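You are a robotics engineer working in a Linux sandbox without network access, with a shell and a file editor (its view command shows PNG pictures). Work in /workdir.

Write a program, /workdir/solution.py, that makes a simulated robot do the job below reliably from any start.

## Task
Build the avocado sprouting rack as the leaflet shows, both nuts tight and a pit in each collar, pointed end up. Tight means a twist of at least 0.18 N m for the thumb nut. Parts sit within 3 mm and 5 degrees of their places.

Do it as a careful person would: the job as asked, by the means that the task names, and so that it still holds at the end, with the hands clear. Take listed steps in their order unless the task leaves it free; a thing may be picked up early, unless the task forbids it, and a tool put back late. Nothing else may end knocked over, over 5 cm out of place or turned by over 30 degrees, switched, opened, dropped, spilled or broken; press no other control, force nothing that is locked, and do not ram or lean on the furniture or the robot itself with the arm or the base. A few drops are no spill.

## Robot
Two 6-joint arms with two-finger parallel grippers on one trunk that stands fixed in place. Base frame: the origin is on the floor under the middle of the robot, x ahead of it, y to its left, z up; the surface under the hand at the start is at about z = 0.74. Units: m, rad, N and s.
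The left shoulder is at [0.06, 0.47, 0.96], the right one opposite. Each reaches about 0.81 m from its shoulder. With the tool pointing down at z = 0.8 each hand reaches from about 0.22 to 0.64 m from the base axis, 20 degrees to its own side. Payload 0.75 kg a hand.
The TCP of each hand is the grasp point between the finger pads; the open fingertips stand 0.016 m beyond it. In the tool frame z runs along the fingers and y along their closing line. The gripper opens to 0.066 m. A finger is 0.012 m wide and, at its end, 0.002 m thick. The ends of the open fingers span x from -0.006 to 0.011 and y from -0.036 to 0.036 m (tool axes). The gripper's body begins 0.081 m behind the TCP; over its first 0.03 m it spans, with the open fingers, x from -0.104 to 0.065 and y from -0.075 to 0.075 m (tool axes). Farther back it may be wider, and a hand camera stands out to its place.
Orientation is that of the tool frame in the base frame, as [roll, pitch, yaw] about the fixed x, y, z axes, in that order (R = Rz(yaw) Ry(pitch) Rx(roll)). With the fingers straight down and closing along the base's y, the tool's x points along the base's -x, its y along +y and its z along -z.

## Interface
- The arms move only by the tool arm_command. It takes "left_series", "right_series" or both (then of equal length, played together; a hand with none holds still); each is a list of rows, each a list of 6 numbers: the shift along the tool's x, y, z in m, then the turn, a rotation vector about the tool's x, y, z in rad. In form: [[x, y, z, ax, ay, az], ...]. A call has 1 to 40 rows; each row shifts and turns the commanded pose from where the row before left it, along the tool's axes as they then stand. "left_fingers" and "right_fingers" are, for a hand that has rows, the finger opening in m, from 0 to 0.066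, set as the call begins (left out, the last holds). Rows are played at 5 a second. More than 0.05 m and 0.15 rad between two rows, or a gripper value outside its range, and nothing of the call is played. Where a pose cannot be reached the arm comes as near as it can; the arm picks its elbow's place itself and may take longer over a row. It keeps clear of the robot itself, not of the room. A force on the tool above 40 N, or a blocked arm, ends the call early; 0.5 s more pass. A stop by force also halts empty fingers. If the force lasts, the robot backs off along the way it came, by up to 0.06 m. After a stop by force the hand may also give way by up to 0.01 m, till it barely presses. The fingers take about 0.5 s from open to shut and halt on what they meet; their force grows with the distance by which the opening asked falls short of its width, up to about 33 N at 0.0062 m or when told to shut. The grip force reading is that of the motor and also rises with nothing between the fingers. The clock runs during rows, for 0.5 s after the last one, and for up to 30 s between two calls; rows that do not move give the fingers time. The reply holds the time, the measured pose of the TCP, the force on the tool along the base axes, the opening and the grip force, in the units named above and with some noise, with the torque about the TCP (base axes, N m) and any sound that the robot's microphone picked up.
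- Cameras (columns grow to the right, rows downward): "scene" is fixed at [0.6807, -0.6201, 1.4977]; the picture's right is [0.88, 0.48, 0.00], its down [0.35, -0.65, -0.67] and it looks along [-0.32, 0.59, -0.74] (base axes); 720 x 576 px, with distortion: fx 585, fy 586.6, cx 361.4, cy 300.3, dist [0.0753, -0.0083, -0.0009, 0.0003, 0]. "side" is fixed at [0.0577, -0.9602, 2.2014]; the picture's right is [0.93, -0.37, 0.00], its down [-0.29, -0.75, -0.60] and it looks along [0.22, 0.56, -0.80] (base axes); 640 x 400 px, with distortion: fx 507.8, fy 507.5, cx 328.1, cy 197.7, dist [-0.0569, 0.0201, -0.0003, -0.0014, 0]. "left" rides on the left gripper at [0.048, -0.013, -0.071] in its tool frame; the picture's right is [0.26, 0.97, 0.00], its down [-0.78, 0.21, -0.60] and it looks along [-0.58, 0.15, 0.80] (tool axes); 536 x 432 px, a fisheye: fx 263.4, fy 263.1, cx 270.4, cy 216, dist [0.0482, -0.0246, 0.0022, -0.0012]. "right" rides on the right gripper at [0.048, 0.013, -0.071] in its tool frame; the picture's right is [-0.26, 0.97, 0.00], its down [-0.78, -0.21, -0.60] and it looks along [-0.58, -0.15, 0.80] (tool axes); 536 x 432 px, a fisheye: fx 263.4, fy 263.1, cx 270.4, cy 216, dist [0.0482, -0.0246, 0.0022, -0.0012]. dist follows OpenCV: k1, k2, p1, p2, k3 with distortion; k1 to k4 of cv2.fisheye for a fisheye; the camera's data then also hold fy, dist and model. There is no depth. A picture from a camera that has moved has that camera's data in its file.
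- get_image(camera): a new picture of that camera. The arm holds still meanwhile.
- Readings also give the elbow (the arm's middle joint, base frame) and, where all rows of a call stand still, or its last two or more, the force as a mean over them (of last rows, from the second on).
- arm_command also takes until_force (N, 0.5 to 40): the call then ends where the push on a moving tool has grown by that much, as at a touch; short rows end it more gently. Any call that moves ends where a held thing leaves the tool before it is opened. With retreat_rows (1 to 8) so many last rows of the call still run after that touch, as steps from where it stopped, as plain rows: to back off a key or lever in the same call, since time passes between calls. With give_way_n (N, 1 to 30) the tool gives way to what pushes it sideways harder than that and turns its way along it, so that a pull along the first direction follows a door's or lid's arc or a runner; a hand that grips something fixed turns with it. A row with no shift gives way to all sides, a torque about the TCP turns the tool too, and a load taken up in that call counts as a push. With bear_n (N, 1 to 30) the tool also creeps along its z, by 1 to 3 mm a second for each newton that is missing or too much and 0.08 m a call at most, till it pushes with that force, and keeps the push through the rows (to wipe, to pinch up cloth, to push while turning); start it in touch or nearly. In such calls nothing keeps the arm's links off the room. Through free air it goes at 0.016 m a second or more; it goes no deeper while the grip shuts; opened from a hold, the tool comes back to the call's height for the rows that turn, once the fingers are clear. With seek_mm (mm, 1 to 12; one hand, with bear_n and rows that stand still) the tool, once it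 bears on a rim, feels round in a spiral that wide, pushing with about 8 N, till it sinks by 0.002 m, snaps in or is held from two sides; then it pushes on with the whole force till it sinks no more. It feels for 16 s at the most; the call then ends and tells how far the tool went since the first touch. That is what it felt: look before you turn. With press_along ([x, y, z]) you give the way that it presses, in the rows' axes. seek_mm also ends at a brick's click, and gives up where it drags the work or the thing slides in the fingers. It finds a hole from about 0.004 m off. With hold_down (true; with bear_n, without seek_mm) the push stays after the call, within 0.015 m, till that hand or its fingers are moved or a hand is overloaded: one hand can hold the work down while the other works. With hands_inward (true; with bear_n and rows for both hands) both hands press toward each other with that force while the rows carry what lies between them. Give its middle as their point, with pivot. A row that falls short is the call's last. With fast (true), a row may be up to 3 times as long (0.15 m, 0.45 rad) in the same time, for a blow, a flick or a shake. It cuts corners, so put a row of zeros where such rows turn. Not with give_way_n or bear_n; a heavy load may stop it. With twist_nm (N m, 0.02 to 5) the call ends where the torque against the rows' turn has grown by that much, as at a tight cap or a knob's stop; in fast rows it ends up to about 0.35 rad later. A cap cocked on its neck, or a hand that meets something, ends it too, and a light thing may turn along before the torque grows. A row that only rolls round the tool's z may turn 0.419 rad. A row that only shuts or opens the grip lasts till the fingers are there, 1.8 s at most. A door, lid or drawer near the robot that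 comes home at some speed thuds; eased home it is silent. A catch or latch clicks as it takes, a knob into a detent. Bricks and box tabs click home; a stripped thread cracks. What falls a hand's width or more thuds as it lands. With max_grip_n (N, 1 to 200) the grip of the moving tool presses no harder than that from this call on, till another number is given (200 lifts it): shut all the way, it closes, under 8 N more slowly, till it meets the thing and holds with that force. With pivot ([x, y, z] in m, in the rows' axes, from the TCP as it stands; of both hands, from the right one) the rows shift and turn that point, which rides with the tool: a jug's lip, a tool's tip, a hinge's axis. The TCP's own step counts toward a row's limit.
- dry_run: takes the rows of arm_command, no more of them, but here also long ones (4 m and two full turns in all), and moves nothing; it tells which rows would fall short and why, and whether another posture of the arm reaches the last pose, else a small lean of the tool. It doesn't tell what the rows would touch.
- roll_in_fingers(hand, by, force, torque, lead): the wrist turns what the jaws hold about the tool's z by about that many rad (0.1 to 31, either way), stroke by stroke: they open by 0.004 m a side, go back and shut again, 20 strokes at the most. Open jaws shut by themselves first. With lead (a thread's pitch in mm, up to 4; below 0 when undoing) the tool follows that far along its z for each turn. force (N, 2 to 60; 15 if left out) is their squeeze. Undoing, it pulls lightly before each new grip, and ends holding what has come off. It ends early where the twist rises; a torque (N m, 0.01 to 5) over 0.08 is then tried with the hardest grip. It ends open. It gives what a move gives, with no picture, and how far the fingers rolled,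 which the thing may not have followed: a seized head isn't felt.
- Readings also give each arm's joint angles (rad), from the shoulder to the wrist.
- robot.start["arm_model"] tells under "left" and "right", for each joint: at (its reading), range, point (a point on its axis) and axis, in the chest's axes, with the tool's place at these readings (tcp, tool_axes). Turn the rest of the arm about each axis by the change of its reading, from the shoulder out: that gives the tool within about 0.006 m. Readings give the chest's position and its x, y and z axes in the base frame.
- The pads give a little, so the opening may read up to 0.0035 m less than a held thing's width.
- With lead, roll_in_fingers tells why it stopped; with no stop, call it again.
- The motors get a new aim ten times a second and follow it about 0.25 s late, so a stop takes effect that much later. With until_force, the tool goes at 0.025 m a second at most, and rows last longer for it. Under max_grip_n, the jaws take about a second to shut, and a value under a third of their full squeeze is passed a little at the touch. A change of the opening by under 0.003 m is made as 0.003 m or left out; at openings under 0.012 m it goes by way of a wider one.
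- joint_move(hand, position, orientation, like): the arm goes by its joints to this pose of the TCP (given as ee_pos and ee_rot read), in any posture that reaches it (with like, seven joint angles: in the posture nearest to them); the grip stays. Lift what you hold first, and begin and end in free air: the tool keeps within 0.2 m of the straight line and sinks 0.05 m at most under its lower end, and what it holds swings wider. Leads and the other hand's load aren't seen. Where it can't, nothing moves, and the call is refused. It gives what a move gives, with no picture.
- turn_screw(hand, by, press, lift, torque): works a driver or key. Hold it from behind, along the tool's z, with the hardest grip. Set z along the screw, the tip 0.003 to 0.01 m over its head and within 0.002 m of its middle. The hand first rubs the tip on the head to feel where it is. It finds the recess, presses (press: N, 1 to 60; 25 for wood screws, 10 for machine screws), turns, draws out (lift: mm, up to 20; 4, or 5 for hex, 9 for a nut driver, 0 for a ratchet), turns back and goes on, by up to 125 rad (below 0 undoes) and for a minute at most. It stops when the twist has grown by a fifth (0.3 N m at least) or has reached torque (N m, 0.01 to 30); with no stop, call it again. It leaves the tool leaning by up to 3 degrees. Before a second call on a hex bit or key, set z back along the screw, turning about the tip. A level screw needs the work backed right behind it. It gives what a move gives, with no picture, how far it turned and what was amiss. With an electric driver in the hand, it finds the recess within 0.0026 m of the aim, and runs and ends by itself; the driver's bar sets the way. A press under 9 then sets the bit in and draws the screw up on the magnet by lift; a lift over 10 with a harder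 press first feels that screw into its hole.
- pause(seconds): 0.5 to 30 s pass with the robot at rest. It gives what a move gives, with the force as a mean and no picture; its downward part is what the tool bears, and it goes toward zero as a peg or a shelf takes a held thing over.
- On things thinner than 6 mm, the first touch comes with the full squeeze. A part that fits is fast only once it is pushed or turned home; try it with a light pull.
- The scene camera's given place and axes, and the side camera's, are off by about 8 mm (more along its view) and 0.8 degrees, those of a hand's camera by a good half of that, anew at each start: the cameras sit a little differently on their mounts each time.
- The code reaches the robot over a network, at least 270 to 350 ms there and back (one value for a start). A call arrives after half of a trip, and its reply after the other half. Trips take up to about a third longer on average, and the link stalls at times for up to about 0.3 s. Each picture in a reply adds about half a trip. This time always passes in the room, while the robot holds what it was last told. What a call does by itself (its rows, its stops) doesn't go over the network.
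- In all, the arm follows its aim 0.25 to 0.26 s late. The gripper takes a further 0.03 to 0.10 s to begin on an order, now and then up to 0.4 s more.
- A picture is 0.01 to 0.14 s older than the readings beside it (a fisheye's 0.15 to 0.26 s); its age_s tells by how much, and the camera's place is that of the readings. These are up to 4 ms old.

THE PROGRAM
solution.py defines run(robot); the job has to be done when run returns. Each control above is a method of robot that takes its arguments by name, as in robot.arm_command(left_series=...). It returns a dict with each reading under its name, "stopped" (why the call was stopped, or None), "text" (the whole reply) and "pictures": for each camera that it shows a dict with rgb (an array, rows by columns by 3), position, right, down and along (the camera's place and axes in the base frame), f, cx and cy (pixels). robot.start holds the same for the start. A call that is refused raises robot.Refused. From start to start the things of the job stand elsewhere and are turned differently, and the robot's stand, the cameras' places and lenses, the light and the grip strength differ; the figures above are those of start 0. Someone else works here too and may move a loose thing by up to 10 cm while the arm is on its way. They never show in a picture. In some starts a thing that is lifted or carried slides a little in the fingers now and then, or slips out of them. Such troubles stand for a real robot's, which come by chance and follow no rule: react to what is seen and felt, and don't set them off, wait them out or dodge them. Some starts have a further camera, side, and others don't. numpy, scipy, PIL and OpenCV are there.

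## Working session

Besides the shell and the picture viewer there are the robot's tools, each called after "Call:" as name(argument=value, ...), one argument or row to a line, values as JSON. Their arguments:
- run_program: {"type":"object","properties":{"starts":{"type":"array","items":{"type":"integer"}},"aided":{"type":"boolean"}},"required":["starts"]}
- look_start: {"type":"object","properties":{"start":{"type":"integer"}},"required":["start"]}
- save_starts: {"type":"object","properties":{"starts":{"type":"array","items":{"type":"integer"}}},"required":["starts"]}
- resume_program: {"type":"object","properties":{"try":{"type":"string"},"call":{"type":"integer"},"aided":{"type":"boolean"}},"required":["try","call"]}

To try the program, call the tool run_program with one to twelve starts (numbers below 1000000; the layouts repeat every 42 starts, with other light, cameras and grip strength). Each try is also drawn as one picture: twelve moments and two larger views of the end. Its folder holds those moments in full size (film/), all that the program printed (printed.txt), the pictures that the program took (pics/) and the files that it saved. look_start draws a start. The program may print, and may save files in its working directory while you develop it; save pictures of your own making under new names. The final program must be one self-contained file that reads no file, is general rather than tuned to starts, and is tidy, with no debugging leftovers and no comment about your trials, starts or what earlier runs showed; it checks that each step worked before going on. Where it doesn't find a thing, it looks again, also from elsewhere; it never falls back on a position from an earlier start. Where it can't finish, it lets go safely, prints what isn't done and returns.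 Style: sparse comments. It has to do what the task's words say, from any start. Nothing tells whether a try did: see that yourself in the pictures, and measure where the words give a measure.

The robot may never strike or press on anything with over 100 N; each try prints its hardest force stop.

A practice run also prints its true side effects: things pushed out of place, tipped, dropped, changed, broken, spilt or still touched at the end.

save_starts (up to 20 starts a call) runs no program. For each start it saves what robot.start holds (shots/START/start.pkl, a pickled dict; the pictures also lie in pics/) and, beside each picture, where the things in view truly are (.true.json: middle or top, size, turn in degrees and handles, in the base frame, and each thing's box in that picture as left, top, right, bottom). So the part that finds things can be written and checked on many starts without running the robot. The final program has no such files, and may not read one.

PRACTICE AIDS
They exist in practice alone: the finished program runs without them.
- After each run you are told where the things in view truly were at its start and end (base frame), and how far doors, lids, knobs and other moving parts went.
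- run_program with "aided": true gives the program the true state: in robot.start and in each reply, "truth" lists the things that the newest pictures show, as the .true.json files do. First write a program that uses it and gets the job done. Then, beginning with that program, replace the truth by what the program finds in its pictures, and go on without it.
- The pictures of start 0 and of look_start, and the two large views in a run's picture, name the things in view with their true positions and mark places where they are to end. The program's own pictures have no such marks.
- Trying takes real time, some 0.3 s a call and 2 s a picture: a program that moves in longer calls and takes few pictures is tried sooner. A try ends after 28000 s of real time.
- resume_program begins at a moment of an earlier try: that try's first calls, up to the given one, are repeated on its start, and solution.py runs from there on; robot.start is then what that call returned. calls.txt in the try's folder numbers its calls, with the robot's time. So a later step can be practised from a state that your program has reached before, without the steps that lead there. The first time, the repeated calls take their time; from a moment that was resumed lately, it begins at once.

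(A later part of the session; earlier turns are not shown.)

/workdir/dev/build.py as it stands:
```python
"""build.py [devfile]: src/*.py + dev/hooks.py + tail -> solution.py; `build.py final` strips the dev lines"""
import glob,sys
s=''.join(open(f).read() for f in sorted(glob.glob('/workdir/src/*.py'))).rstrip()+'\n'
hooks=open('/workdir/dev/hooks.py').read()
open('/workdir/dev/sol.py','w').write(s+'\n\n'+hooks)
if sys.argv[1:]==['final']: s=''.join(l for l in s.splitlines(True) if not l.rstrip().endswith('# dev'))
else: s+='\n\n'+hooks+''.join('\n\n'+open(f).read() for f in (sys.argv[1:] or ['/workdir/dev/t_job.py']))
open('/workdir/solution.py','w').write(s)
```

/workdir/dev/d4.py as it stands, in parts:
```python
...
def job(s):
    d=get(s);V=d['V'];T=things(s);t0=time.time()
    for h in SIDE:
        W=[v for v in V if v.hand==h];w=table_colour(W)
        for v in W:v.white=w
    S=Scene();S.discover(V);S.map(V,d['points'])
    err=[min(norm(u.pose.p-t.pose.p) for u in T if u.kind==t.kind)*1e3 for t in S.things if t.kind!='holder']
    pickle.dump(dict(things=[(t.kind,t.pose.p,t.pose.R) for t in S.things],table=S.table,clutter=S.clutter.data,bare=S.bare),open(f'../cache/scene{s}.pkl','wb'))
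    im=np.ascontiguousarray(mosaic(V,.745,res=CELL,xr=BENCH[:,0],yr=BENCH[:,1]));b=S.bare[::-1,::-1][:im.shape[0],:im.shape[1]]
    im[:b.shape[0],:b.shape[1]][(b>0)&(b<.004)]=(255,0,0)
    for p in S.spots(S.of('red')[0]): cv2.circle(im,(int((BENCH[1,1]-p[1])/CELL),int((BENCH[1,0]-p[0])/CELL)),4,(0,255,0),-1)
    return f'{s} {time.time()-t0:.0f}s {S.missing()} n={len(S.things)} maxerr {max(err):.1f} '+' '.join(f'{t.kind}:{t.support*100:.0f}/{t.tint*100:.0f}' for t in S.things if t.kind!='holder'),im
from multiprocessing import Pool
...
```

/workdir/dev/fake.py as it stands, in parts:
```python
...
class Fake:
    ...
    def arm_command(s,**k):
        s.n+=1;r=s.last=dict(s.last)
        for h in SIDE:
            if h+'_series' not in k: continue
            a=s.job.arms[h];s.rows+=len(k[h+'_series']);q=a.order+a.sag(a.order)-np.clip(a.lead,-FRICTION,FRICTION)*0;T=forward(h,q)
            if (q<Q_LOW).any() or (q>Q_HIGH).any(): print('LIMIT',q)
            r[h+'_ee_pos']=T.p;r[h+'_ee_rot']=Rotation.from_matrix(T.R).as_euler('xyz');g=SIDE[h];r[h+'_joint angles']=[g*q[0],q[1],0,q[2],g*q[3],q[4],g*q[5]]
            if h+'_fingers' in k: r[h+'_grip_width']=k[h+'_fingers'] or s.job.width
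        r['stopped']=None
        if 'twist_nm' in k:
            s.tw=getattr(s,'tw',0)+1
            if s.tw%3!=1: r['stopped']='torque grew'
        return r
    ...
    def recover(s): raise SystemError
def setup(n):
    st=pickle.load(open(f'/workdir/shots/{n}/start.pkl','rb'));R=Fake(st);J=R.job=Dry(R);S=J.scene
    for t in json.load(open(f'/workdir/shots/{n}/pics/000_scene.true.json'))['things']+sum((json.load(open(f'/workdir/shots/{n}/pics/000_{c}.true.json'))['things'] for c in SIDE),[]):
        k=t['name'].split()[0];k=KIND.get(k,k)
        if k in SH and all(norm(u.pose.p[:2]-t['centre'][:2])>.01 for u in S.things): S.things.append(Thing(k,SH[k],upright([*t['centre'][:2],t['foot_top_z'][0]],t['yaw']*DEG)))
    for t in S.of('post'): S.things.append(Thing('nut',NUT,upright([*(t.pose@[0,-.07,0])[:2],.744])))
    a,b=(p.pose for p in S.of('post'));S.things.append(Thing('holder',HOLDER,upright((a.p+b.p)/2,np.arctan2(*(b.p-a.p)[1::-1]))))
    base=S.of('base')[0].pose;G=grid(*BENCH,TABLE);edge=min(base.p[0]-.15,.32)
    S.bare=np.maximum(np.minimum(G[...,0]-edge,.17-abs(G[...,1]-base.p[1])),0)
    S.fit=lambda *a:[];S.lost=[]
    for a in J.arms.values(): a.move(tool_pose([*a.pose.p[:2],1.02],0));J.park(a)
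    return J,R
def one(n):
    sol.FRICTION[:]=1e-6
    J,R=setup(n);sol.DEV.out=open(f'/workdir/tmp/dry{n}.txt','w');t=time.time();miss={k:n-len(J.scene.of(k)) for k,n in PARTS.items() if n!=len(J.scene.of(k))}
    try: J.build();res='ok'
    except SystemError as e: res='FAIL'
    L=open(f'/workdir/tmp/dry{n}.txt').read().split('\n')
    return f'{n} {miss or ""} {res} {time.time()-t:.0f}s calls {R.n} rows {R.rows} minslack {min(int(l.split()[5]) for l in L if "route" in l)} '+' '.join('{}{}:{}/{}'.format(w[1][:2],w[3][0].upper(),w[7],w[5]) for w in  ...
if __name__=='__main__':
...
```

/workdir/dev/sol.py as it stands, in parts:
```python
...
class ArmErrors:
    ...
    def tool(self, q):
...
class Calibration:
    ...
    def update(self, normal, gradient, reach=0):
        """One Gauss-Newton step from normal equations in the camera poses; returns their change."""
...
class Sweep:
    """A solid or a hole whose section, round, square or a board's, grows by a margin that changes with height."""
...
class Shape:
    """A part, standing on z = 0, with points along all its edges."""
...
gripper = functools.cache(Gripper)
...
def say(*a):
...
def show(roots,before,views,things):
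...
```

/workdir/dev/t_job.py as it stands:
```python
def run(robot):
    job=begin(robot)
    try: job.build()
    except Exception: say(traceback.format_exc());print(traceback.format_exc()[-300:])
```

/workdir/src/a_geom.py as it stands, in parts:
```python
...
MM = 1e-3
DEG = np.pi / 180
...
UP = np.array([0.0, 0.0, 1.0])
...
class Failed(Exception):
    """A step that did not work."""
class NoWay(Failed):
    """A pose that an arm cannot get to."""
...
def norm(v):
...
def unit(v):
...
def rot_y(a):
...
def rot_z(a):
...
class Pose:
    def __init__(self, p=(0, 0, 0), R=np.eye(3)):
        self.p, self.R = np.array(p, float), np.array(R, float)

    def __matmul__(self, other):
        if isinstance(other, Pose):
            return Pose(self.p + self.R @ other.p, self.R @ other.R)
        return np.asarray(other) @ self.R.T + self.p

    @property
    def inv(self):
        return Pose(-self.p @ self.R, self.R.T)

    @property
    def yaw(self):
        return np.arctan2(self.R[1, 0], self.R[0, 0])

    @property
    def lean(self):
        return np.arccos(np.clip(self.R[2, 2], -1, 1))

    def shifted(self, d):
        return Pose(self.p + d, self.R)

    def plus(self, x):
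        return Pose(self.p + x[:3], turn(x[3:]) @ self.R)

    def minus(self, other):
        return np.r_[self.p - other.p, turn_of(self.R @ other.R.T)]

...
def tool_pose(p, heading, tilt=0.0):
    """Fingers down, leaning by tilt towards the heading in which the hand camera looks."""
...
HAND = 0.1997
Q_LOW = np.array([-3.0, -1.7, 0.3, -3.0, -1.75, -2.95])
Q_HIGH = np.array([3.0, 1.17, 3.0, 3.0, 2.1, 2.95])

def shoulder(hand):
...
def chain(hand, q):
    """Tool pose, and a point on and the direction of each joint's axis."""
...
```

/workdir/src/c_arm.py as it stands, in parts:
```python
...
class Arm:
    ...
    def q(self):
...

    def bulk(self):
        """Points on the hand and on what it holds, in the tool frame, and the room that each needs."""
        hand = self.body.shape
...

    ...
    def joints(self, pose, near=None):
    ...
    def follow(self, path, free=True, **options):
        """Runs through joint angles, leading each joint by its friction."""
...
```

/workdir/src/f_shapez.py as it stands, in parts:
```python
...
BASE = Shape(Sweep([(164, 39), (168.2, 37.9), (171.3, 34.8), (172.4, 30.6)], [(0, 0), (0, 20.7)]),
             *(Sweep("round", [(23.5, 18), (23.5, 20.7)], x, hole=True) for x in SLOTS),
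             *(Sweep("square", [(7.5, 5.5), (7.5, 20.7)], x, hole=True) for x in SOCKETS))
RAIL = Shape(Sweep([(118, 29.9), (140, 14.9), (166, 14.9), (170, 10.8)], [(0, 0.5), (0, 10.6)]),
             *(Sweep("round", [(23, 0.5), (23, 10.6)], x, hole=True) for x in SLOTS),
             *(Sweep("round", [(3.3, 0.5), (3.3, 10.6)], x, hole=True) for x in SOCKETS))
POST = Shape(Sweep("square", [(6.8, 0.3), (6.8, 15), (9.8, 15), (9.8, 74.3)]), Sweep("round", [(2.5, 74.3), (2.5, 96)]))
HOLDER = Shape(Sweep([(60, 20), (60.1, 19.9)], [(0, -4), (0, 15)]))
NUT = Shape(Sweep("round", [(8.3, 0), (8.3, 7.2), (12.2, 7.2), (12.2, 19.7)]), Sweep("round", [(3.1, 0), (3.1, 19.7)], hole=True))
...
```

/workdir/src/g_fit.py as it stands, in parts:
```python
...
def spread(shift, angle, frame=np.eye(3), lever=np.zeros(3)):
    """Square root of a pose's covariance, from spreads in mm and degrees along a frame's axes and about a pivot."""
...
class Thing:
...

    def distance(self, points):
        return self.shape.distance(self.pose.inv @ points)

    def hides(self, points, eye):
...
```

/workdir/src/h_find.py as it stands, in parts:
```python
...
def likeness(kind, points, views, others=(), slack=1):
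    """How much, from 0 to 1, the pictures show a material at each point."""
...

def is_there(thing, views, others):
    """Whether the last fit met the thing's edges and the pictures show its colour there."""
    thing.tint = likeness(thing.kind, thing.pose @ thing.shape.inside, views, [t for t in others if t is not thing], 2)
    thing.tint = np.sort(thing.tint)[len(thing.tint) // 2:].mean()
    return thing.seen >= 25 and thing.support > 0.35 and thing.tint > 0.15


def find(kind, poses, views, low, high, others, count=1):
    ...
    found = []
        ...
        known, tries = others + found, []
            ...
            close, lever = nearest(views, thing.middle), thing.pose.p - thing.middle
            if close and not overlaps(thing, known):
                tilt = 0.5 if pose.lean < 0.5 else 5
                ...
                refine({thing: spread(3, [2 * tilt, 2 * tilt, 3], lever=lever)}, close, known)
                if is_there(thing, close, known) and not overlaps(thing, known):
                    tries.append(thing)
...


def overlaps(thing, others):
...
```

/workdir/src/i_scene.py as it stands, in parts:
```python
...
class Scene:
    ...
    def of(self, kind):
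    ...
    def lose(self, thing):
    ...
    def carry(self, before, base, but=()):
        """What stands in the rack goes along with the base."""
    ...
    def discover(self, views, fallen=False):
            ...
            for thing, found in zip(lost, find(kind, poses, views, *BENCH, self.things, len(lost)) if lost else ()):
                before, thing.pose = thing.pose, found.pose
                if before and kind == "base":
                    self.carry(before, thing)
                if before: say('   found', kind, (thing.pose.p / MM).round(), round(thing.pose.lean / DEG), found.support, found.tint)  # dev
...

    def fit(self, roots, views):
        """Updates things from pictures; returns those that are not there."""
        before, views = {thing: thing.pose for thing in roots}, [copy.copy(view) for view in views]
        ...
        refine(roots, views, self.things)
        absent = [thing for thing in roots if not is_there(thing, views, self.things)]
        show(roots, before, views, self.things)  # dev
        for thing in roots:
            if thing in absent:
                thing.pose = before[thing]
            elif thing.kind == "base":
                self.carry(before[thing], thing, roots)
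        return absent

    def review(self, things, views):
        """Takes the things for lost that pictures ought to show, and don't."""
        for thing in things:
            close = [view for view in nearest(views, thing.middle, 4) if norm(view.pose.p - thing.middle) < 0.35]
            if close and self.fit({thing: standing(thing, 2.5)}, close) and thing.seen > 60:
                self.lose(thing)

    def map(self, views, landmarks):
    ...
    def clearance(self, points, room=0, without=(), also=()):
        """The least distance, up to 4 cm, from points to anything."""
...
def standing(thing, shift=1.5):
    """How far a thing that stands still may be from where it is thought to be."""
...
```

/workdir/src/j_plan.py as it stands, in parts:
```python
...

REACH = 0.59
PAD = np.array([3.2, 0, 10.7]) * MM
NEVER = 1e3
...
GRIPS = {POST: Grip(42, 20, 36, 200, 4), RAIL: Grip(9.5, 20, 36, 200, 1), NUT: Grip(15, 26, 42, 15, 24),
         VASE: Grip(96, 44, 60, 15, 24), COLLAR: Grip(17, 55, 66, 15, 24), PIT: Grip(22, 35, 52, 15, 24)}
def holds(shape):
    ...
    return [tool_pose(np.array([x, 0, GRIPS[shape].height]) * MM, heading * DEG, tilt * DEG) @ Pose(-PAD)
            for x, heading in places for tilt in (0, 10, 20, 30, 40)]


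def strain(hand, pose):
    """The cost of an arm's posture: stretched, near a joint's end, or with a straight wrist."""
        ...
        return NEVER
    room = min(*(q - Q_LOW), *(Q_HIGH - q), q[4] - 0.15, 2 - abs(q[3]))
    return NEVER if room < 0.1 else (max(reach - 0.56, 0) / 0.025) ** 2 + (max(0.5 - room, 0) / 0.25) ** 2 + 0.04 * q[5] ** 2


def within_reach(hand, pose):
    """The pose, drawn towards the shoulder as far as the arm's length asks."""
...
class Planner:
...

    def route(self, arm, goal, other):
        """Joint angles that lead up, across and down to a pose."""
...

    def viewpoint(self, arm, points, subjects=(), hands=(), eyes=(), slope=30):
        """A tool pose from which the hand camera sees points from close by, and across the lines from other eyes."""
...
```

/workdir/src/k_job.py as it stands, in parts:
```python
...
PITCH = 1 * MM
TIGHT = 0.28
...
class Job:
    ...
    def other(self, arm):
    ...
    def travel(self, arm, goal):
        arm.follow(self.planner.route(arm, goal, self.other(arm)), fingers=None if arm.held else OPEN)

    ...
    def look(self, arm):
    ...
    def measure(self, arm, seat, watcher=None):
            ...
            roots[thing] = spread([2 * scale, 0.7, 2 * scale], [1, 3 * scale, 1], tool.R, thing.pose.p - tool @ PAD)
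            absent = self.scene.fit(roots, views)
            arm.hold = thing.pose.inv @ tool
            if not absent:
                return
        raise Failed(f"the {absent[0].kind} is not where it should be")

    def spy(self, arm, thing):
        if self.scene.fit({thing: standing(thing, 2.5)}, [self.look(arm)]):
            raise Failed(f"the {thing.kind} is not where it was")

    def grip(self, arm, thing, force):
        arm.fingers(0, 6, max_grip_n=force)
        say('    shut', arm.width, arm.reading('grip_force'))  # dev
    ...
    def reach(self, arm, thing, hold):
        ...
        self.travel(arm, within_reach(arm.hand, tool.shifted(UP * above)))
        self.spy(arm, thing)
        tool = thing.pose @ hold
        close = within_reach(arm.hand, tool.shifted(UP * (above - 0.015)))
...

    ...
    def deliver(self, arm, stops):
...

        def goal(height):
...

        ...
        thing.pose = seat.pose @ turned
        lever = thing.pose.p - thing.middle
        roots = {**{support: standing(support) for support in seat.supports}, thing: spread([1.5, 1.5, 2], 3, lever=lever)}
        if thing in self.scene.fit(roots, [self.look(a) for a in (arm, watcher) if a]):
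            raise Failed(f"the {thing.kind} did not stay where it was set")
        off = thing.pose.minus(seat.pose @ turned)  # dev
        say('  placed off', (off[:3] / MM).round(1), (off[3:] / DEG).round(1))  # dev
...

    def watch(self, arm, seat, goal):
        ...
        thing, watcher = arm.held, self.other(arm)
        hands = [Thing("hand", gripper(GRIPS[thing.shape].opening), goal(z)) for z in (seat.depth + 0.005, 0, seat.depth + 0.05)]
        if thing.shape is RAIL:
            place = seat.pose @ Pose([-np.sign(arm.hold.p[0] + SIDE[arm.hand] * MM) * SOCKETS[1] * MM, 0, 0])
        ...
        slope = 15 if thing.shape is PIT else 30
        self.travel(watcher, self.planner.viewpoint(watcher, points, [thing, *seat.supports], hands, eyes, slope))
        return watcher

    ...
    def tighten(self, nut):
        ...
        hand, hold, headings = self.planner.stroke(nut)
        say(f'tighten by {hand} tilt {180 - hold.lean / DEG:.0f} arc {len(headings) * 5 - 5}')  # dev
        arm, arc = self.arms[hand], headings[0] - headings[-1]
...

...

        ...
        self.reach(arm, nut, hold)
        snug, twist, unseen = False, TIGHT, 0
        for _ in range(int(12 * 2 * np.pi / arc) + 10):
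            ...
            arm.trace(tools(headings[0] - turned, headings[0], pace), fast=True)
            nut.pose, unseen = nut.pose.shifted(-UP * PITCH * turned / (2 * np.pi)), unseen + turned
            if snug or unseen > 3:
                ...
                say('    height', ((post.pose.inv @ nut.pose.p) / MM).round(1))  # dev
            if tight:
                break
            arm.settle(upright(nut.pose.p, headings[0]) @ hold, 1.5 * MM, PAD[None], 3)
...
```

```bash
cd /workdir/dev && sed -i "s/{S.missing()}/{[t.kind for t in S.lost]}/; s/f'{t.kind}:{t.support\*100:.0f}\/{t.tint\*100:.0f}'/f'{t.kind[:2]}:{t.support*100:.0f}\/{t.tint*100:.0f}\/{t.seen}'/" d4.py && python3 - <<'EOF'
p='/workdir/src/i_scene.py';s=open(p).read()
s=s.replace("before, thing.pose = thing.pose, found.pose\n","before, thing.pose = thing.pose, found.pose\n                thing.support, thing.tint, thing.seen = found.support, found.tint, found.seen  # dev\n")
open(p,'w').write(s)
EOF
python3 build.py && time OMP_NUM_THREADS=1 python3 d4.py
```

```text
0 14s [] n=19 maxerr 1.3 ba:70/96/2032 ra:89/86/1998 ye:73/86/1089 bl:76/91/1302 wh:73/94/1006 re:76/94/1221 pi:94/91/307 pi:93/90/286 pi:92/89/287 pi:89/89/268 va:66/85/1127 va:65/88/992 va:66/82/1004 va:67/81/1188 po:54/92/675 po:57/79/678 nu:69/79/365 nu:70/90/393
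1 14s [] n=19 maxerr 1.5 ba:67/93/2036 ra:90/87/1982 ye:73/84/1100 bl:79/84/1251 wh:62/85/956 re:76/90/1275 pi:85/89/261 pi:85/85/297 pi:86/88/285 pi:85/79/264 va:69/85/1157 va:69/83/957 va:72/80/1130 va:70/84/771 po:61/86/761 po:67/85/781 nu:76/71/381 nu:73/80/365
5 14s [] n=19 maxerr 2.4 ba:66/95/2034 ra:87/90/1995 ye:75/82/1132 bl:77/87/1322 wh:78/96/1153 re:77/92/1215 pi:89/92/291 pi:91/91/292 pi:92/91/280 pi:92/93/273 va:63/85/1131 va:62/84/1062 va:67/82/1142 va:67/83/1013 po:58/88/704 po:62/76/732 nu:68/81/358 nu:72/77/366
8 14s [] n=19 maxerr 2.0 ba:65/95/2017 ra:91/88/1978 ye:72/94/1001 bl:74/88/1237 wh:74/93/844 re:72/95/1064 pi:86/89/287 pi:91/91/280 pi:90/90/223 pi:90/87/251 va:66/82/870 va:66/83/935 va:73/81/649 va:70/77/630 po:66/95/652 po:66/68/685 nu:71/86/347 nu:72/75/343
15 13s [] n=19 maxerr 1.5 ba:68/94/2041 ra:93/86/1959 ye:75/91/1019 bl:75/92/1278 wh:78/93/856 re:74/90/1063 pi:91/90/281 pi:90/88/282 pi:88/90/247 pi:89/74/256 va:68/82/1092 va:66/81/844 va:72/79/631 va:78/80/584 po:70/91/622 po:71/70/702 nu:73/79/359 nu:74/81/362
19 14s [] n=19 maxerr 3.0 ba:64/93/2019 ra:92/87/1852 ye:75/84/1019 bl:75/89/1255 wh:70/75/910 re:76/88/1095 pi:92/82/278 pi:91/81/271 pi:91/75/271 pi:91/83/236 va:68/81/969 va:71/78/741 va:65/81/717 va:66/76/631 po:64/92/630 po:62/69/682 nu:73/83/321 nu:72/67/358
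13 14s [] n=19 maxerr 1.0 ba:72/94/2027 ra:91/87/1990 ye:78/82/1183 bl:80/88/1297 wh:78/95/1027 re:79/94/1291 pi:90/89/307 pi:93/92/294 pi:92/90/292 pi:94/91/277 va:70/82/1259 va:71/82/1072 va:73/80/1149 va:71/80/935 po:65/87/749 po:62/87/727 nu:75/79/354 nu:77/76/400
12 14s [] n=19 maxerr 1.7 ba:68/95/2031 ra:91/87/1970 ye:76/91/1019 bl:76/88/1245 wh:76/94/991 re:76/91/1264 pi:92/89/286 pi:90/84/301 pi:94/85/268 pi:92/77/231 va:68/84/976 va:66/85/798 va:69/85/764 va:71/83/908 po:70/94/695 po:66/84/705 nu:74/90/344 nu:72/69/369
2 14s [] n=19 maxerr 1.1 ba:68/95/2024 ra:90/89/1965 ye:74/92/1180 bl:76/91/1244 wh:76/94/916 re:73/95/1106 pi:91/91/266 pi:92/90/292 pi:93/90/241 pi:93/89/213 va:67/83/1224 va:65/83/1043 va:73/81/852 va:70/82/852 po:65/90/820 po:63/86/780 nu:72/85/410 nu:74/77/376
17 15s [] n=19 maxerr 2.9 ba:67/95/2033 ra:88/88/1894 ye:67/89/1059 bl:72/90/1236 wh:62/96/1032 re:69/93/1100 pi:87/92/283 pi:86/91/278 pi:86/92/252 pi:83/92/235 va:68/84/1281 va:66/85/1120 va:71/83/912 va:69/84/1044 po:63/93/828 po:63/87/741 nu:72/72/405 nu:72/71/377
real	1m10.627s
user	2m14.272s
sys	0m3.913s
```

```bash
cd /workdir && python3 - <<'EOF'
p='src/a_geom.py';s=open(p).read()
s=s.replace('''Q_LOW = np.array([-3.0, -1.7, 0.3, -3.0, -1.75, -2.95])
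Q_HIGH = np.array([3.0, 1.17, 3.0, 3.0, 2.1, 2.95])''','''Q_LOW = np.array([-2.9, -1.6, 0.4, -1.9, 0.16, -2.85])
Q_HIGH = np.array([2.9, 1.18, 2.9, 1.9, 2.0, 2.85])''')
open(p,'w').write(s)

p='src/h_find.py';s=open(p).read()
s=s.replace('''def is_there(thing, views, others):
    """Whether the last fit met the thing's edges and the pictures show its colour there."""
    thing.tint = likeness(thing.kind, thing.pose @ thing.shape.inside, views, [t for t in others if t is not thing], 2)
    thing.tint = np.sort(thing.tint)[len(thing.tint) // 2:].mean()
    return thing.seen >= 25 and thing.support > 0.35 and thing.tint > 0.15
''','''def tint(thing, views, others):
    """How much the pictures show a thing's colour where it is thought to be."""
    shares = likeness(thing.kind, thing.pose @ thing.shape.inside, views, [t for t in others if t is not thing], 2)
    return np.sort(shares)[len(shares) // 2:].mean()
''')
s=s.replace('''            if close and not overlaps(thing, known):''','''            if len(close) >= 3 and not overlaps(thing, known):''')
s=s.replace('''                if is_there(thing, close, known) and not overlaps(thing, known):''','''                thing.tint = tint(thing, close, known)  # dev
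                if thing.support > 0.42 and tint(thing, close, known) > 0.45 and not overlaps(thing, known):''')
open(p,'w').write(s)

p='src/g_fit.py';s=open(p).read()
s=s.replace('''    def distance(self, points):
        return self.shape.distance(self.pose.inv @ points)
''','''    @property
    def present(self):
        """Whether the last fit met its edges and its colour."""
        return self.seen >= 25 and self.support > (0.35 if self.tint > 0.15 else 0.55)

    @property
    def gone(self):
        """Whether the last fit clearly missed it."""
        return self.seen >= 80 and self.support < (0.3 if self.tint > 0.1 else 0.5)

    def distance(self, points):
        return self.shape.distance(self.pose.inv @ points)
''')
open(p,'w').write(s)

p='src/i_scene.py';s=open(p).read()
s=s.replace('''        """Updates things from pictures; returns those that are not there."""''','''        """Updates those of the things that the pictures show."""''')
s=s.replace('''        absent = [thing for thing in roots if not is_there(thing, views, self.things)]
        show(roots, before, views, self.things)  # dev
        for thing in roots:
            if thing in absent:
                thing.pose = before[thing]
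            elif thing.kind == "base":
                self.carry(before[thing], thing, roots)
        return absent
''','''        for thing in roots:
            thing.tint = tint(thing, views, self.things)
        show(roots, before, views, self.things)  # dev
        for thing in roots:
            if not thing.present:
                thing.pose = before[thing]
            elif thing.kind == "base":
                self.carry(before[thing], thing, roots)
''')
s=s.replace('''            if close and self.fit({thing: standing(thing, 2.5)}, close) and thing.seen > 60:
                self.lose(thing)
''','''            if len(close) >= 2:
                self.fit({thing: standing(thing, 2.5)}, close)
                if thing.gone:
                    self.lose(thing)
''')
open(p,'w').write(s)

p='src/f_shapez.py';s=open(p).read()
s=s.replace('''HOLDER =''','''LIMB = Shape(Sweep("round", [(40, 0), (40, 320)]), spacing=40 * MM)
HOLDER =''')
open(p,'w').write(s)

p='src/c_arm.py';s=open(p).read()
s=s.replace('''    def bulk(self):''','''    @property
    def limbs(self):
        return [self.body, forearm(self.hand, self.q)]

    def bulk(self):''')
open(p,'w').write(s)

p='src/j_plan.py';s=open(p).read()
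s=s.replace("REACH = 0.59\n","REACH = 0.595\n")
s=s.replace("for tilt in (0, 10, 20, 30, 40)]","for tilt in (0, 10, 20, 25, 30, 35, 40, 45, 50)]")
s=s.replace('''    room = min(*(q - Q_LOW), *(Q_HIGH - q), q[4] - 0.15, 2 - abs(q[3]))
    return NEVER if room < 0.1 else (max(reach - 0.56, 0) / 0.025) ** 2 + (max(0.5 - room, 0) / 0.25) ** 2 + 0.04 * q[5] ** 2
''','''    room = min(*(q - Q_LOW), *(Q_HIGH - q))
    return NEVER if room < 0 else (max(reach - 0.56, 0) / 0.025) ** 2 + (max(0.4 - room, 0) / 0.23) ** 2 + 0.04 * q[5] ** 2


def forearm(hand, q):
    return Thing("arm", LIMB, Pose(chain(hand, q)[1][2], rot_z(q[0]) @ rot_y(q[1] + q[2])))
''')
a=s.index("    def route(");b=s.index("    def viewpoint(")
s=s[:a]+'''    def route(self, arm, goal, others):
        """Joint angles that lead out, up, across and in to a pose, and by how much they fall short of the room wanted."""
        points, room = arm.bulk()

        def gap(q):
            at = np.vstack([arm.errors.tool(q) @ points, forearm(arm.hand, q).pose @ LIMB.points[::5]])
            return self.scene.clearance(at, np.r_[room, np.zeros(len(at) - len(room))], [arm.held], others)

        @functools.cache
        def leg(pose, level, way):
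            aside = (0 * UP, -0.08 * pose.R[:, 2], 0.12 * unit((shoulder(arm.hand) - pose.p) * [1, 1, 0]))[way]
            out = pose.shifted(aside)
            rise = max(self.scene.table + level - (out @ points)[:, 2].min(), 0)
            poses = [pose.shifted(aside * share) for share in np.linspace(0, 1, 5 * bool(way), endpoint=False)]
            poses += [out.shifted(UP * z) for z in np.linspace(0, rise, 1 + int(rise / 0.02 + 0.9))]
            path = [arm.errors.joints(within_reach(arm.hand, p), None) for p in poses]
            if any(q is None for q in path) or abs(np.diff(path, axis=0)).max(initial=0) > 1:
                return NEVER, path
            gaps = np.array([gap(q) for q in path])
            wanted = np.minimum(0.016, gaps[0] + 3 * MM * np.arange(len(path))) - 2 * MM
            return (wanted - gaps).max() + (NEVER if gaps.min() < min(gaps[0] - MM, MM) else 0), path

        start, best = arm.pose, (0.012, None)
        near = norm(goal.p - start.p) < 0.03 and norm(goal.minus(start)[3:]) < 0.2
        ways = [(0, 0)] if arm.held else sorted(itertools.product(range(3), repeat=2), key=sum)
        for (out, into), level in itertools.product(ways, (0, 0.135, 0.16, 0.19, 0.22, 0.26, 0.1, 0.07)[0 if near else 1:]):
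            (short, first), (shorter, last) = leg(start, level, out), leg(goal, level, into)
            if max(short, shorter) < best[0]:
                first = [arm.q] + first[1:]
                across = np.linspace(first[-1], last[-1], 2 + int(abs(first[-1] - last[-1]) @ [12, 9, 7, 4, 4, 4]))[1:-1]
                short = max(short, shorter, *((0.004 if near else 0.014) - gap(q) for q in across))
                best = min(best, (short, [*first[1:], *across, *last[::-1]]), key=lambda b: b[0])
                if short < best[0] + 1e-9: told = (level, out, into)  # dev
                if short < MM:
                    break
        if best[1] is None:
            raise NoWay(f"the {arm.hand} hand finds no free way")
        say(f'    route {arm.hand} level {told[0]} slack {-best[0] / MM:.0f} rows {len(best[1])} ways {told[1:]}')  # dev
        return best

'''+s[b:]
a=s.index("    def viewpoint(")
s=s[:a]+'''    def viewpoint(self, arm, points, subjects=(), others=(), eyes=(), slope=30):
        """The way to where a hand camera sees points from close by, and across the lines from other eyes."""
        mount, centre, options = arm.errors.mount, points.mean(0), []
        for dip, droop in itertools.product((15, 30, 45, 60), (-15, 0, 15)):
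            level = tool_pose((0, 0, 0), 0, (54 - dip + droop) * DEG).R
            aim = np.arctan2(*(level @ mount.R[:, 2])[1::-1])
            for bearing, distance in itertools.product(np.arange(0, 360, 20) * DEG, (0.15, 0.18, 0.22, 0.28)):
                sight, R = rot_z(bearing) @ rot_y(dip * DEG)[:, 0], rot_z(bearing - aim) @ level
                pose = Pose(centre - distance * sight - R @ mount.p, R)
                alike = sum((sight @ unit(centre - eye)) ** 2 for eye in eyes)
                cost = strain(arm.hand, pose) + distance / 0.05 + ((dip - slope) / 20) ** 2 + abs(droop) / 40 + 4 * alike
                options.append((cost, pose))
        best, bulk = (NEVER, None), gripper(66)
        blocks = [thing for thing in self.scene.things if thing not in subjects] + list(others[:1])
        for cost, pose in sorted(options, key=lambda o: o[0]):
            if cost >= best[0]:
                break
            if self.scene.clearance(pose @ bulk.points, bulk.room, also=others) > 0.018:
                cost += 10 * np.any([thing.hides(points, pose @ mount.p) for thing in blocks], 0).mean()
                if cost < best[0]:
                    with contextlib.suppress(NoWay):
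                        short, path = self.route(arm, pose, others)
                        best = min(best, (cost + max(short - MM, 0) / MM, path), key=lambda b: b[0])
        if best[1] is None:
            raise NoWay(f"the {arm.hand} hand finds no place to look from")
        return best[1]


'''
open(p,'w').write(s)

p='src/k_job.py';s=open(p).read()
s=s.replace("self.planner.route(arm, goal, self.other(arm)),","self.planner.route(arm, goal, self.other(arm).limbs)[1],")
s=s.replace('''            absent = self.scene.fit(roots, views)
            arm.hold = thing.pose.inv @ tool
            if not absent:
                return
        raise Failed(f"the {absent[0].kind} is not where it should be")

    def spy(self, arm, thing):
        if self.scene.fit({thing: standing(thing, 2.5)}, [self.look(arm)]):
            raise Failed(f"the {thing.kind} is not where it was")
''','''            self.scene.fit(roots, views)
            arm.hold = thing.pose.inv @ tool
            absent = [t for t in roots if t.gone or t is thing and not t.present]
            if not absent:
                return
        raise Failed(f"the {absent[0].kind} is not where it should be")

    def spy(self, thing, root, views, supports=()):
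        self.scene.fit({**{support: standing(support) for support in supports}, thing: root}, views)
        if not thing.present:
            raise Failed(f"the {thing.kind} is not where it should be")
''')
s=s.replace("        self.spy(arm, thing)\n","        self.spy(thing, standing(thing, 2.5), [self.look(arm)])\n")
s=s.replace('''        lever = thing.pose.p - thing.middle
        roots = {**{support: standing(support) for support in seat.supports}, thing: spread([1.5, 1.5, 2], 3, lever=lever)}
        if thing in self.scene.fit(roots, [self.look(a) for a in (arm, watcher) if a]):
            raise Failed(f"the {thing.kind} did not stay where it was set")
''','''        root = spread([1.5, 1.5, 2], 3, lever=thing.pose.p - thing.middle)
        self.spy(thing, root, [self.look(a) for a in (arm, watcher) if a], seat.supports)
''')
s=s.replace('''        hands = [Thing("hand", gripper(GRIPS[thing.shape].opening), goal(z)) for z in (seat.depth + 0.005, 0, seat.depth + 0.05)]
''','''        others = [Thing("hand", gripper(66), goal(z)) for z in (seat.depth + 0.005, 0, 0.04, 0.08)] + arm.limbs
''')
s=s.replace("self.travel(watcher, self.planner.viewpoint(watcher, points, [thing, *seat.supports], hands, eyes, slope))","watcher.follow(self.planner.viewpoint(watcher, points, [thing, *seat.supports], others, eyes, slope))")
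a=s.index("            nut.pose, unseen =");b=s.index("            if tight:\n")
s=s[:a]+'''            height, unseen = max(height - PITCH * turned / (2 * np.pi), 87 * MM), unseen + turned
            nut.pose = nut.pose.shifted(UP * (post.pose.p[2] + height - nut.pose.p[2]))
            if snug or unseen > 3:
                self.spy(nut, spread([1, 1, 1 if tight else 0.03], 0.3), [self.look(arm)] + views)
                unseen = 0
                say('    height', ((post.pose.inv @ nut.pose.p) / MM).round(1))  # dev
'''+s[b:]
s=s.replace("snug, twist, unseen = False, TIGHT, 0","post, height, snug, twist, unseen = nut.seat.supports[0], 93 * MM, False, TIGHT, 0")
open(p,'w').write(s)

p='dev/fake.py';s=open(p).read()
s=s.replace("S.fit=lambda *a:[]","S.fit=lambda roots,v:[t.__dict__.update(seen=100,support=1) for t in roots]")
s=s.replace("if (q<Q_LOW).any() or (q>Q_HIGH).any(): print('LIMIT',q)","if (abs(q[[0,3,5]])>3).any() or q[1]>1.215 or q[2]<.3 or not .08<q[4]<2.15: say('LIMIT',q)")
s=s.replace("def setup(n):\n","def setup(n):\n    rng=np.random.default_rng(n);jit=n>=20;n%=20\n")
s=s.replace("    a,b=(p.pose for p in S.of('post'))","""    if jit:
        b,r=S.of('base')[0],S.of('rail')[0];d=np.r_[rng.uniform(-.01,.02),rng.uniform(-.02,.02),0]
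        for k in range(99):
            B=Pose(b.pose.p+d,rot_z(rng.uniform(-102,-80)*DEG));Rr=Pose(r.pose.p+d+np.r_[rng.uniform(-.015,.015),rng.uniform(-.02,.02),0],rot_z(rng.uniform(-108,-75)*DEG))
            if BASE.distance(B.inv@(Rr@RAIL.hull)).min()>.02: b.pose,r.pose=B,Rr;break
        for t in S.things:
            if t not in (b,r): t.pose=t.pose.shifted(d*[.5,1,1])
    a,b=(p.pose for p in S.of('post'))""")
s=s.replace("('tighten','TROUBLE')","('tighten','TROUBLE','LIMIT')").replace("tighten by","")
s=s.replace("' | '.join(l for l in L","' | '.join(l.replace('tighten by ','') for l in L")
open(p,'w').write(s)
EOF
python3 dev/build.py && cd dev && time OMP_NUM_THREADS=1 python3 fake.py 2>&1 | cut -c1-420
```

```text
0  ok 27s calls 305 rows 3264 minslack -1 poR:0/4.1 poL:0/0.0 poR:0/0.0 raR:25/6.4 nuR:40/3.7 nuR:0/0.0 vaR:30/1.8 vaR:20/0.7 vaR:10/0.2 vaR:0/0.0 yeL:0/0.0 blL:10/0.3 whL:25/1.1 reL:35/3.2 piL:10/3.6 piL:25/5.2 piL:0/2.7 piL:40/7.3 left tilt 0 arc 260 | right tilt 0 arc 260
1  ok 28s calls 322 rows 3430 minslack -1 poR:25/3.3 poR:0/0.0 raR:10/4.5 nuR:25/1.4 nuR:0/0.1 vaR:20/0.7 vaR:10/0.2 vaR:0/0.0 vaR:0/0.0 yeL:10/0.2 blL:25/1.2 whL:35/2.9 reL:20/5.9 reR:20/1.0 piL:20/5.2 piL:35/7.3 piL:10/3.6 piL:10/7.5 piR:0/3.3 left tilt 0 arc 260 | right tilt 0 arc 260
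2  ok 21s calls 330 rows 3552 minslack -1 poR:10/4.4 poL:10/0.2 poR:10/0.4 raL:25/6.2 nuR:10/5.2 nuL:10/0.6 nuR:10/0.2 vaR:10/4.3 vaL:10/0.2 vaR:45/4.0 vaR:30/2.1 vaR:20/0.8 yeL:0/0.0 blL:10/0.3 whL:20/0.7 reL:30/1.9 piL:0/3.3 piL:20/4.6 piL:0/2.7 piL:30/5.9 left tilt 0 arc 260 | right tilt 0 arc 260
3  ok 23s calls 353 rows 3773 minslack 0 poR:0/5.0 poL:20/1.0 poR:0/0.0 raR:30/7.7 nuR:40/3.4 nuR:0/0.0 vaR:30/1.9 vaR:20/0.7 vaR:10/0.2 vaR:10/0.2 yeL:25/1.1 blL:35/2.6 whL:35/7.8 whR:10/0.2 reL:10/4.6 reR:10/0.3 piL:35/6.8 piL:10/7.8 piR:10/3.5 piL:20/5.1 piL:25/8.2 piR:0/2.8 left tilt 10 arc 140 | right tilt 0 arc 260
4  ok 25s calls 344 rows 3739 minslack 0 poR:10/4.4 poL:10/0.2 poR:0/0.0 raR:35/8.0 nuR:10/5.3 nuL:10/0.6 nuR:0/0.0 vaR:40/4.7 vaR:30/1.6 vaR:20/0.7 vaR:10/0.2 yeL:10/0.4 blL:25/1.2 whL:35/2.7 reL:10/4.6 reR:10/0.3 piL:20/5.2 piL:35/6.9 piL:10/3.9 piL:20/7.6 piR:0/2.8 left tilt 0 arc 260 | right tilt 0 arc 260
5  ok 33s calls 319 rows 3422 minslack 0 poR:0/4.1 poL:0/0.0 poR:0/0.0 raL:20/5.2 nuR:0/4.5 nuL:0/0.3 nuR:0/0.0 vaR:40/2.9 vaR:25/1.1 vaR:10/0.3 vaR:0/0.0 yeL:0/0.0 blL:0/0.0 whL:20/0.7 reL:30/1.8 piL:0/2.7 piL:10/4.3 piL:0/2.7 piL:30/5.8 left tilt 0 arc 260 | right tilt 0 arc 260
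6  ok 39s calls 321 rows 3405 minslack -1 poR:0/4.0 poL:0/0.0 poR:0/0.0 raL:20/5.1 nuR:0/4.9 nuL:10/0.7 nuR:0/0.0 vaR:40/3.0 vaR:25/1.1 vaR:10/0.2 vaR:0/0.0 yeL:0/0.0 blL:0/0.1 whL:20/0.7 reL:25/1.4 piL:0/2.9 piL:10/4.2 piL:0/2.7 piL:25/5.4 left tilt 0 arc 260 | right tilt 0 arc 260
7  FAIL 2s calls 47 rows 508 minslack 2 poR:0/4.3 poL:10/0.3 poR:0/0.0 TROUBLE no hand can bring a rail to its place
8  ok 22s calls 367 rows 3786 minslack -1 poR:40/4.9 poR:0/0.0 raR:30/6.9 nuR:30/1.8 nuR:0/0.0 vaR:25/1.1 vaR:20/0.7 vaR:10/0.2 vaR:10/0.2 yeL:30/2.4 blL:10/4.7 blR:10/0.3 whL:40/10.2 whR:0/0.2 reL:10/4.9 reR:10/0.3 piL:10/7.8 piR:10/3.6 piL:10/7.6 piR:0/3.4 piL:30/6.3 piL:25/8.8 piR:0/2.8 left tilt 20 arc 100 | right tilt 0 arc 260
9  ok 30s calls 333 rows 3628 minslack -1 poR:0/4.4 poL:10/0.3 poR:0/0.0 raR:25/7.0 nuR:40/4.0 nuR:0/0.0 vaR:35/2.2 vaR:20/0.8 vaR:10/0.2 vaR:0/0.0 yeL:10/0.2 blL:20/0.8 whL:30/2.0 reL:20/5.9 reR:20/0.8 piL:20/4.6 piL:30/6.3 piL:0/3.3 piL:20/7.6 piR:0/2.9 left tilt 0 arc 260 | right tilt 0 arc 260
10  ok 27s calls 318 rows 3446 minslack 1 poR:0/4.2 poL:0/0.0 poR:0/0.0 raR:20/5.5 nuR:0/4.7 nuL:0/0.3 nuR:0/0.1 vaR:35/2.3 vaR:20/0.7 vaR:10/0.2 vaR:0/0.0 yeL:0/0.1 blL:10/0.4 whL:25/1.1 reL:35/2.6 piL:10/3.8 piL:20/5.2 piL:0/2.8 piL:35/6.9 left tilt 0 arc 260 | right tilt 0 arc 260
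11  ok 27s calls 347 rows 3705 minslack -2 poR:10/4.4 poL:10/0.2 poR:0/0.0 raR:30/6.9 nuR:30/2.0 nuR:0/0.0 vaR:25/1.1 vaR:20/0.7 vaR:10/0.2 vaR:0/0.0 yeL:20/0.7 blL:30/1.7 whL:40/5.0 reL:20/6.1 reR:25/1.3 piL:30/5.9 piL:20/8.1 piR:0/3.2 piL:10/4.2 piL:20/7.9 piR:0/3.2 left tilt 0 arc 260 | right tilt 0 arc 260
12  ok 24s calls 355 rows 3728 minslack -1 poR:25/3.0 poR:0/0.0 raR:10/4.8 nuR:25/1.3 nuR:0/0.1 vaR:20/0.7 vaR:10/0.2 vaR:0/0.0 vaR:0/0.0 yeL:30/1.7 blR:35/3.1 whL:25/6.2 whR:10/0.2 reL:10/4.6 reR:10/0.2 piL:10/7.5 piR:0/2.9 piL:10/7.4 piR:0/2.7 piL:30/5.8 piL:20/7.5 piR:0/2.7 left tilt 20 arc 110 | right tilt 0 arc 260
13  ok 35s calls 308 rows 3353 minslack 1 poR:0/4.1 poL:0/0.0 poR:0/0.0 raR:20/5.9 nuR:35/3.5 nuR:0/0.1 vaR:30/1.7 vaR:20/0.7 vaR:10/0.2 vaR:0/0.0 yeL:0/0.0 blL:10/0.3 whL:20/0.8 reL:35/2.8 piL:10/3.5 piL:20/4.8 piL:0/2.7 piL:35/6.8 left tilt 0 arc 260 | right tilt 0 arc 260
14  ok 22s calls 346 rows 3658 minslack 0 poR:10/4.5 poL:10/0.3 poR:0/0.0 raR:30/7.4 nuR:10/5.3 nuL:10/0.6 nuR:0/0.0 vaR:40/3.6 vaR:30/1.7 vaR:20/0.7 vaR:10/0.2 yeL:20/0.7 blL:25/1.6 whL:35/4.2 reL:10/4.6 reR:10/0.3 piL:25/5.5 piL:40/7.7 piL:10/4.4 piL:10/7.8 piR:10/3.5 left tilt 0 arc 260 | right tilt 0 arc 260
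15  FAIL 1s calls 46 rows 506 minslack 2 poR:0/6.3 poL:30/2.3 poR:10/0.2 TROUBLE no hand can bring a rail to its place
16  ok 26s calls 345 rows 3618 minslack -2 poR:10/4.6 poL:10/0.4 poR:0/0.0 raR:25/6.5 nuR:35/3.3 nuR:0/0.0 vaR:30/1.8 vaR:20/0.7 vaR:10/0.2 vaR:0/0.0 yeL:20/0.7 blL:30/2.1 whL:40/6.0 reL:10/4.9 reR:10/0.5 piL:30/6.3 piL:10/7.8 piR:10/3.5 piL:20/4.6 piL:20/7.6 piR:0/2.8 left tilt 0 arc 260 | right tilt 0 arc 260
17  ok 23s calls 328 rows 3553 minslack -1 poR:10/4.4 poL:10/0.2 poR:10/0.2 raL:35/8.3 nuR:0/5.2 nuL:10/1.0 nuR:0/0.0 vaR:0/4.2 vaL:0/0.1 vaR:35/2.2 vaR:25/1.1 vaR:10/0.6 yeL:0/0.0 blL:10/0.3 whL:20/0.9 reL:35/2.9 piL:10/3.5 piL:20/4.8 piL:0/2.7 piL:35/6.8 left tilt 0 arc 260 | right tilt 0 arc 260
Trouble: no hand can bring a rail to its place.
Trouble: no hand can bring a rail to its place.
18  ok 32s calls 318 rows 3356 minslack 0 poR:0/4.0 poL:0/0.0 poR:0/0.0 raL:20/6.0 nuR:0/4.4 nuL:0/0.2 nuR:0/0.0 vaR:40/2.9 vaR:25/1.1 vaR:10/0.3 vaR:0/0.0 yeL:0/0.0 blL:0/0.0 whL:10/0.2 reL:25/1.2 piL:0/2.7 piL:10/3.5 piL:0/2.7 piL:25/5.2 left tilt 0 arc 260 | right tilt 0 arc 260
19  ok 24s calls 356 rows 3771 minslack 0 poR:45/5.6 poR:0/0.0 raR:30/7.1 nuR:35/2.5 nuR:0/0.0 vaR:30/1.5 vaR:20/0.7 vaR:10/0.2 vaR:10/0.2 yeL:30/1.8 blL:40/4.6 whL:35/8.4 whR:10/0.2 reL:10/4.6 reR:10/0.3 piL:10/8.2 piR:10/4.0 piL:20/7.7 piR:0/3.0 piL:30/6.0 piL:25/8.7 piR:0/2.8 left tilt 25 arc 120 | right tilt 0 arc 260
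real	4m7.328s
user	8m2.729s
sys	0m0.689s
```

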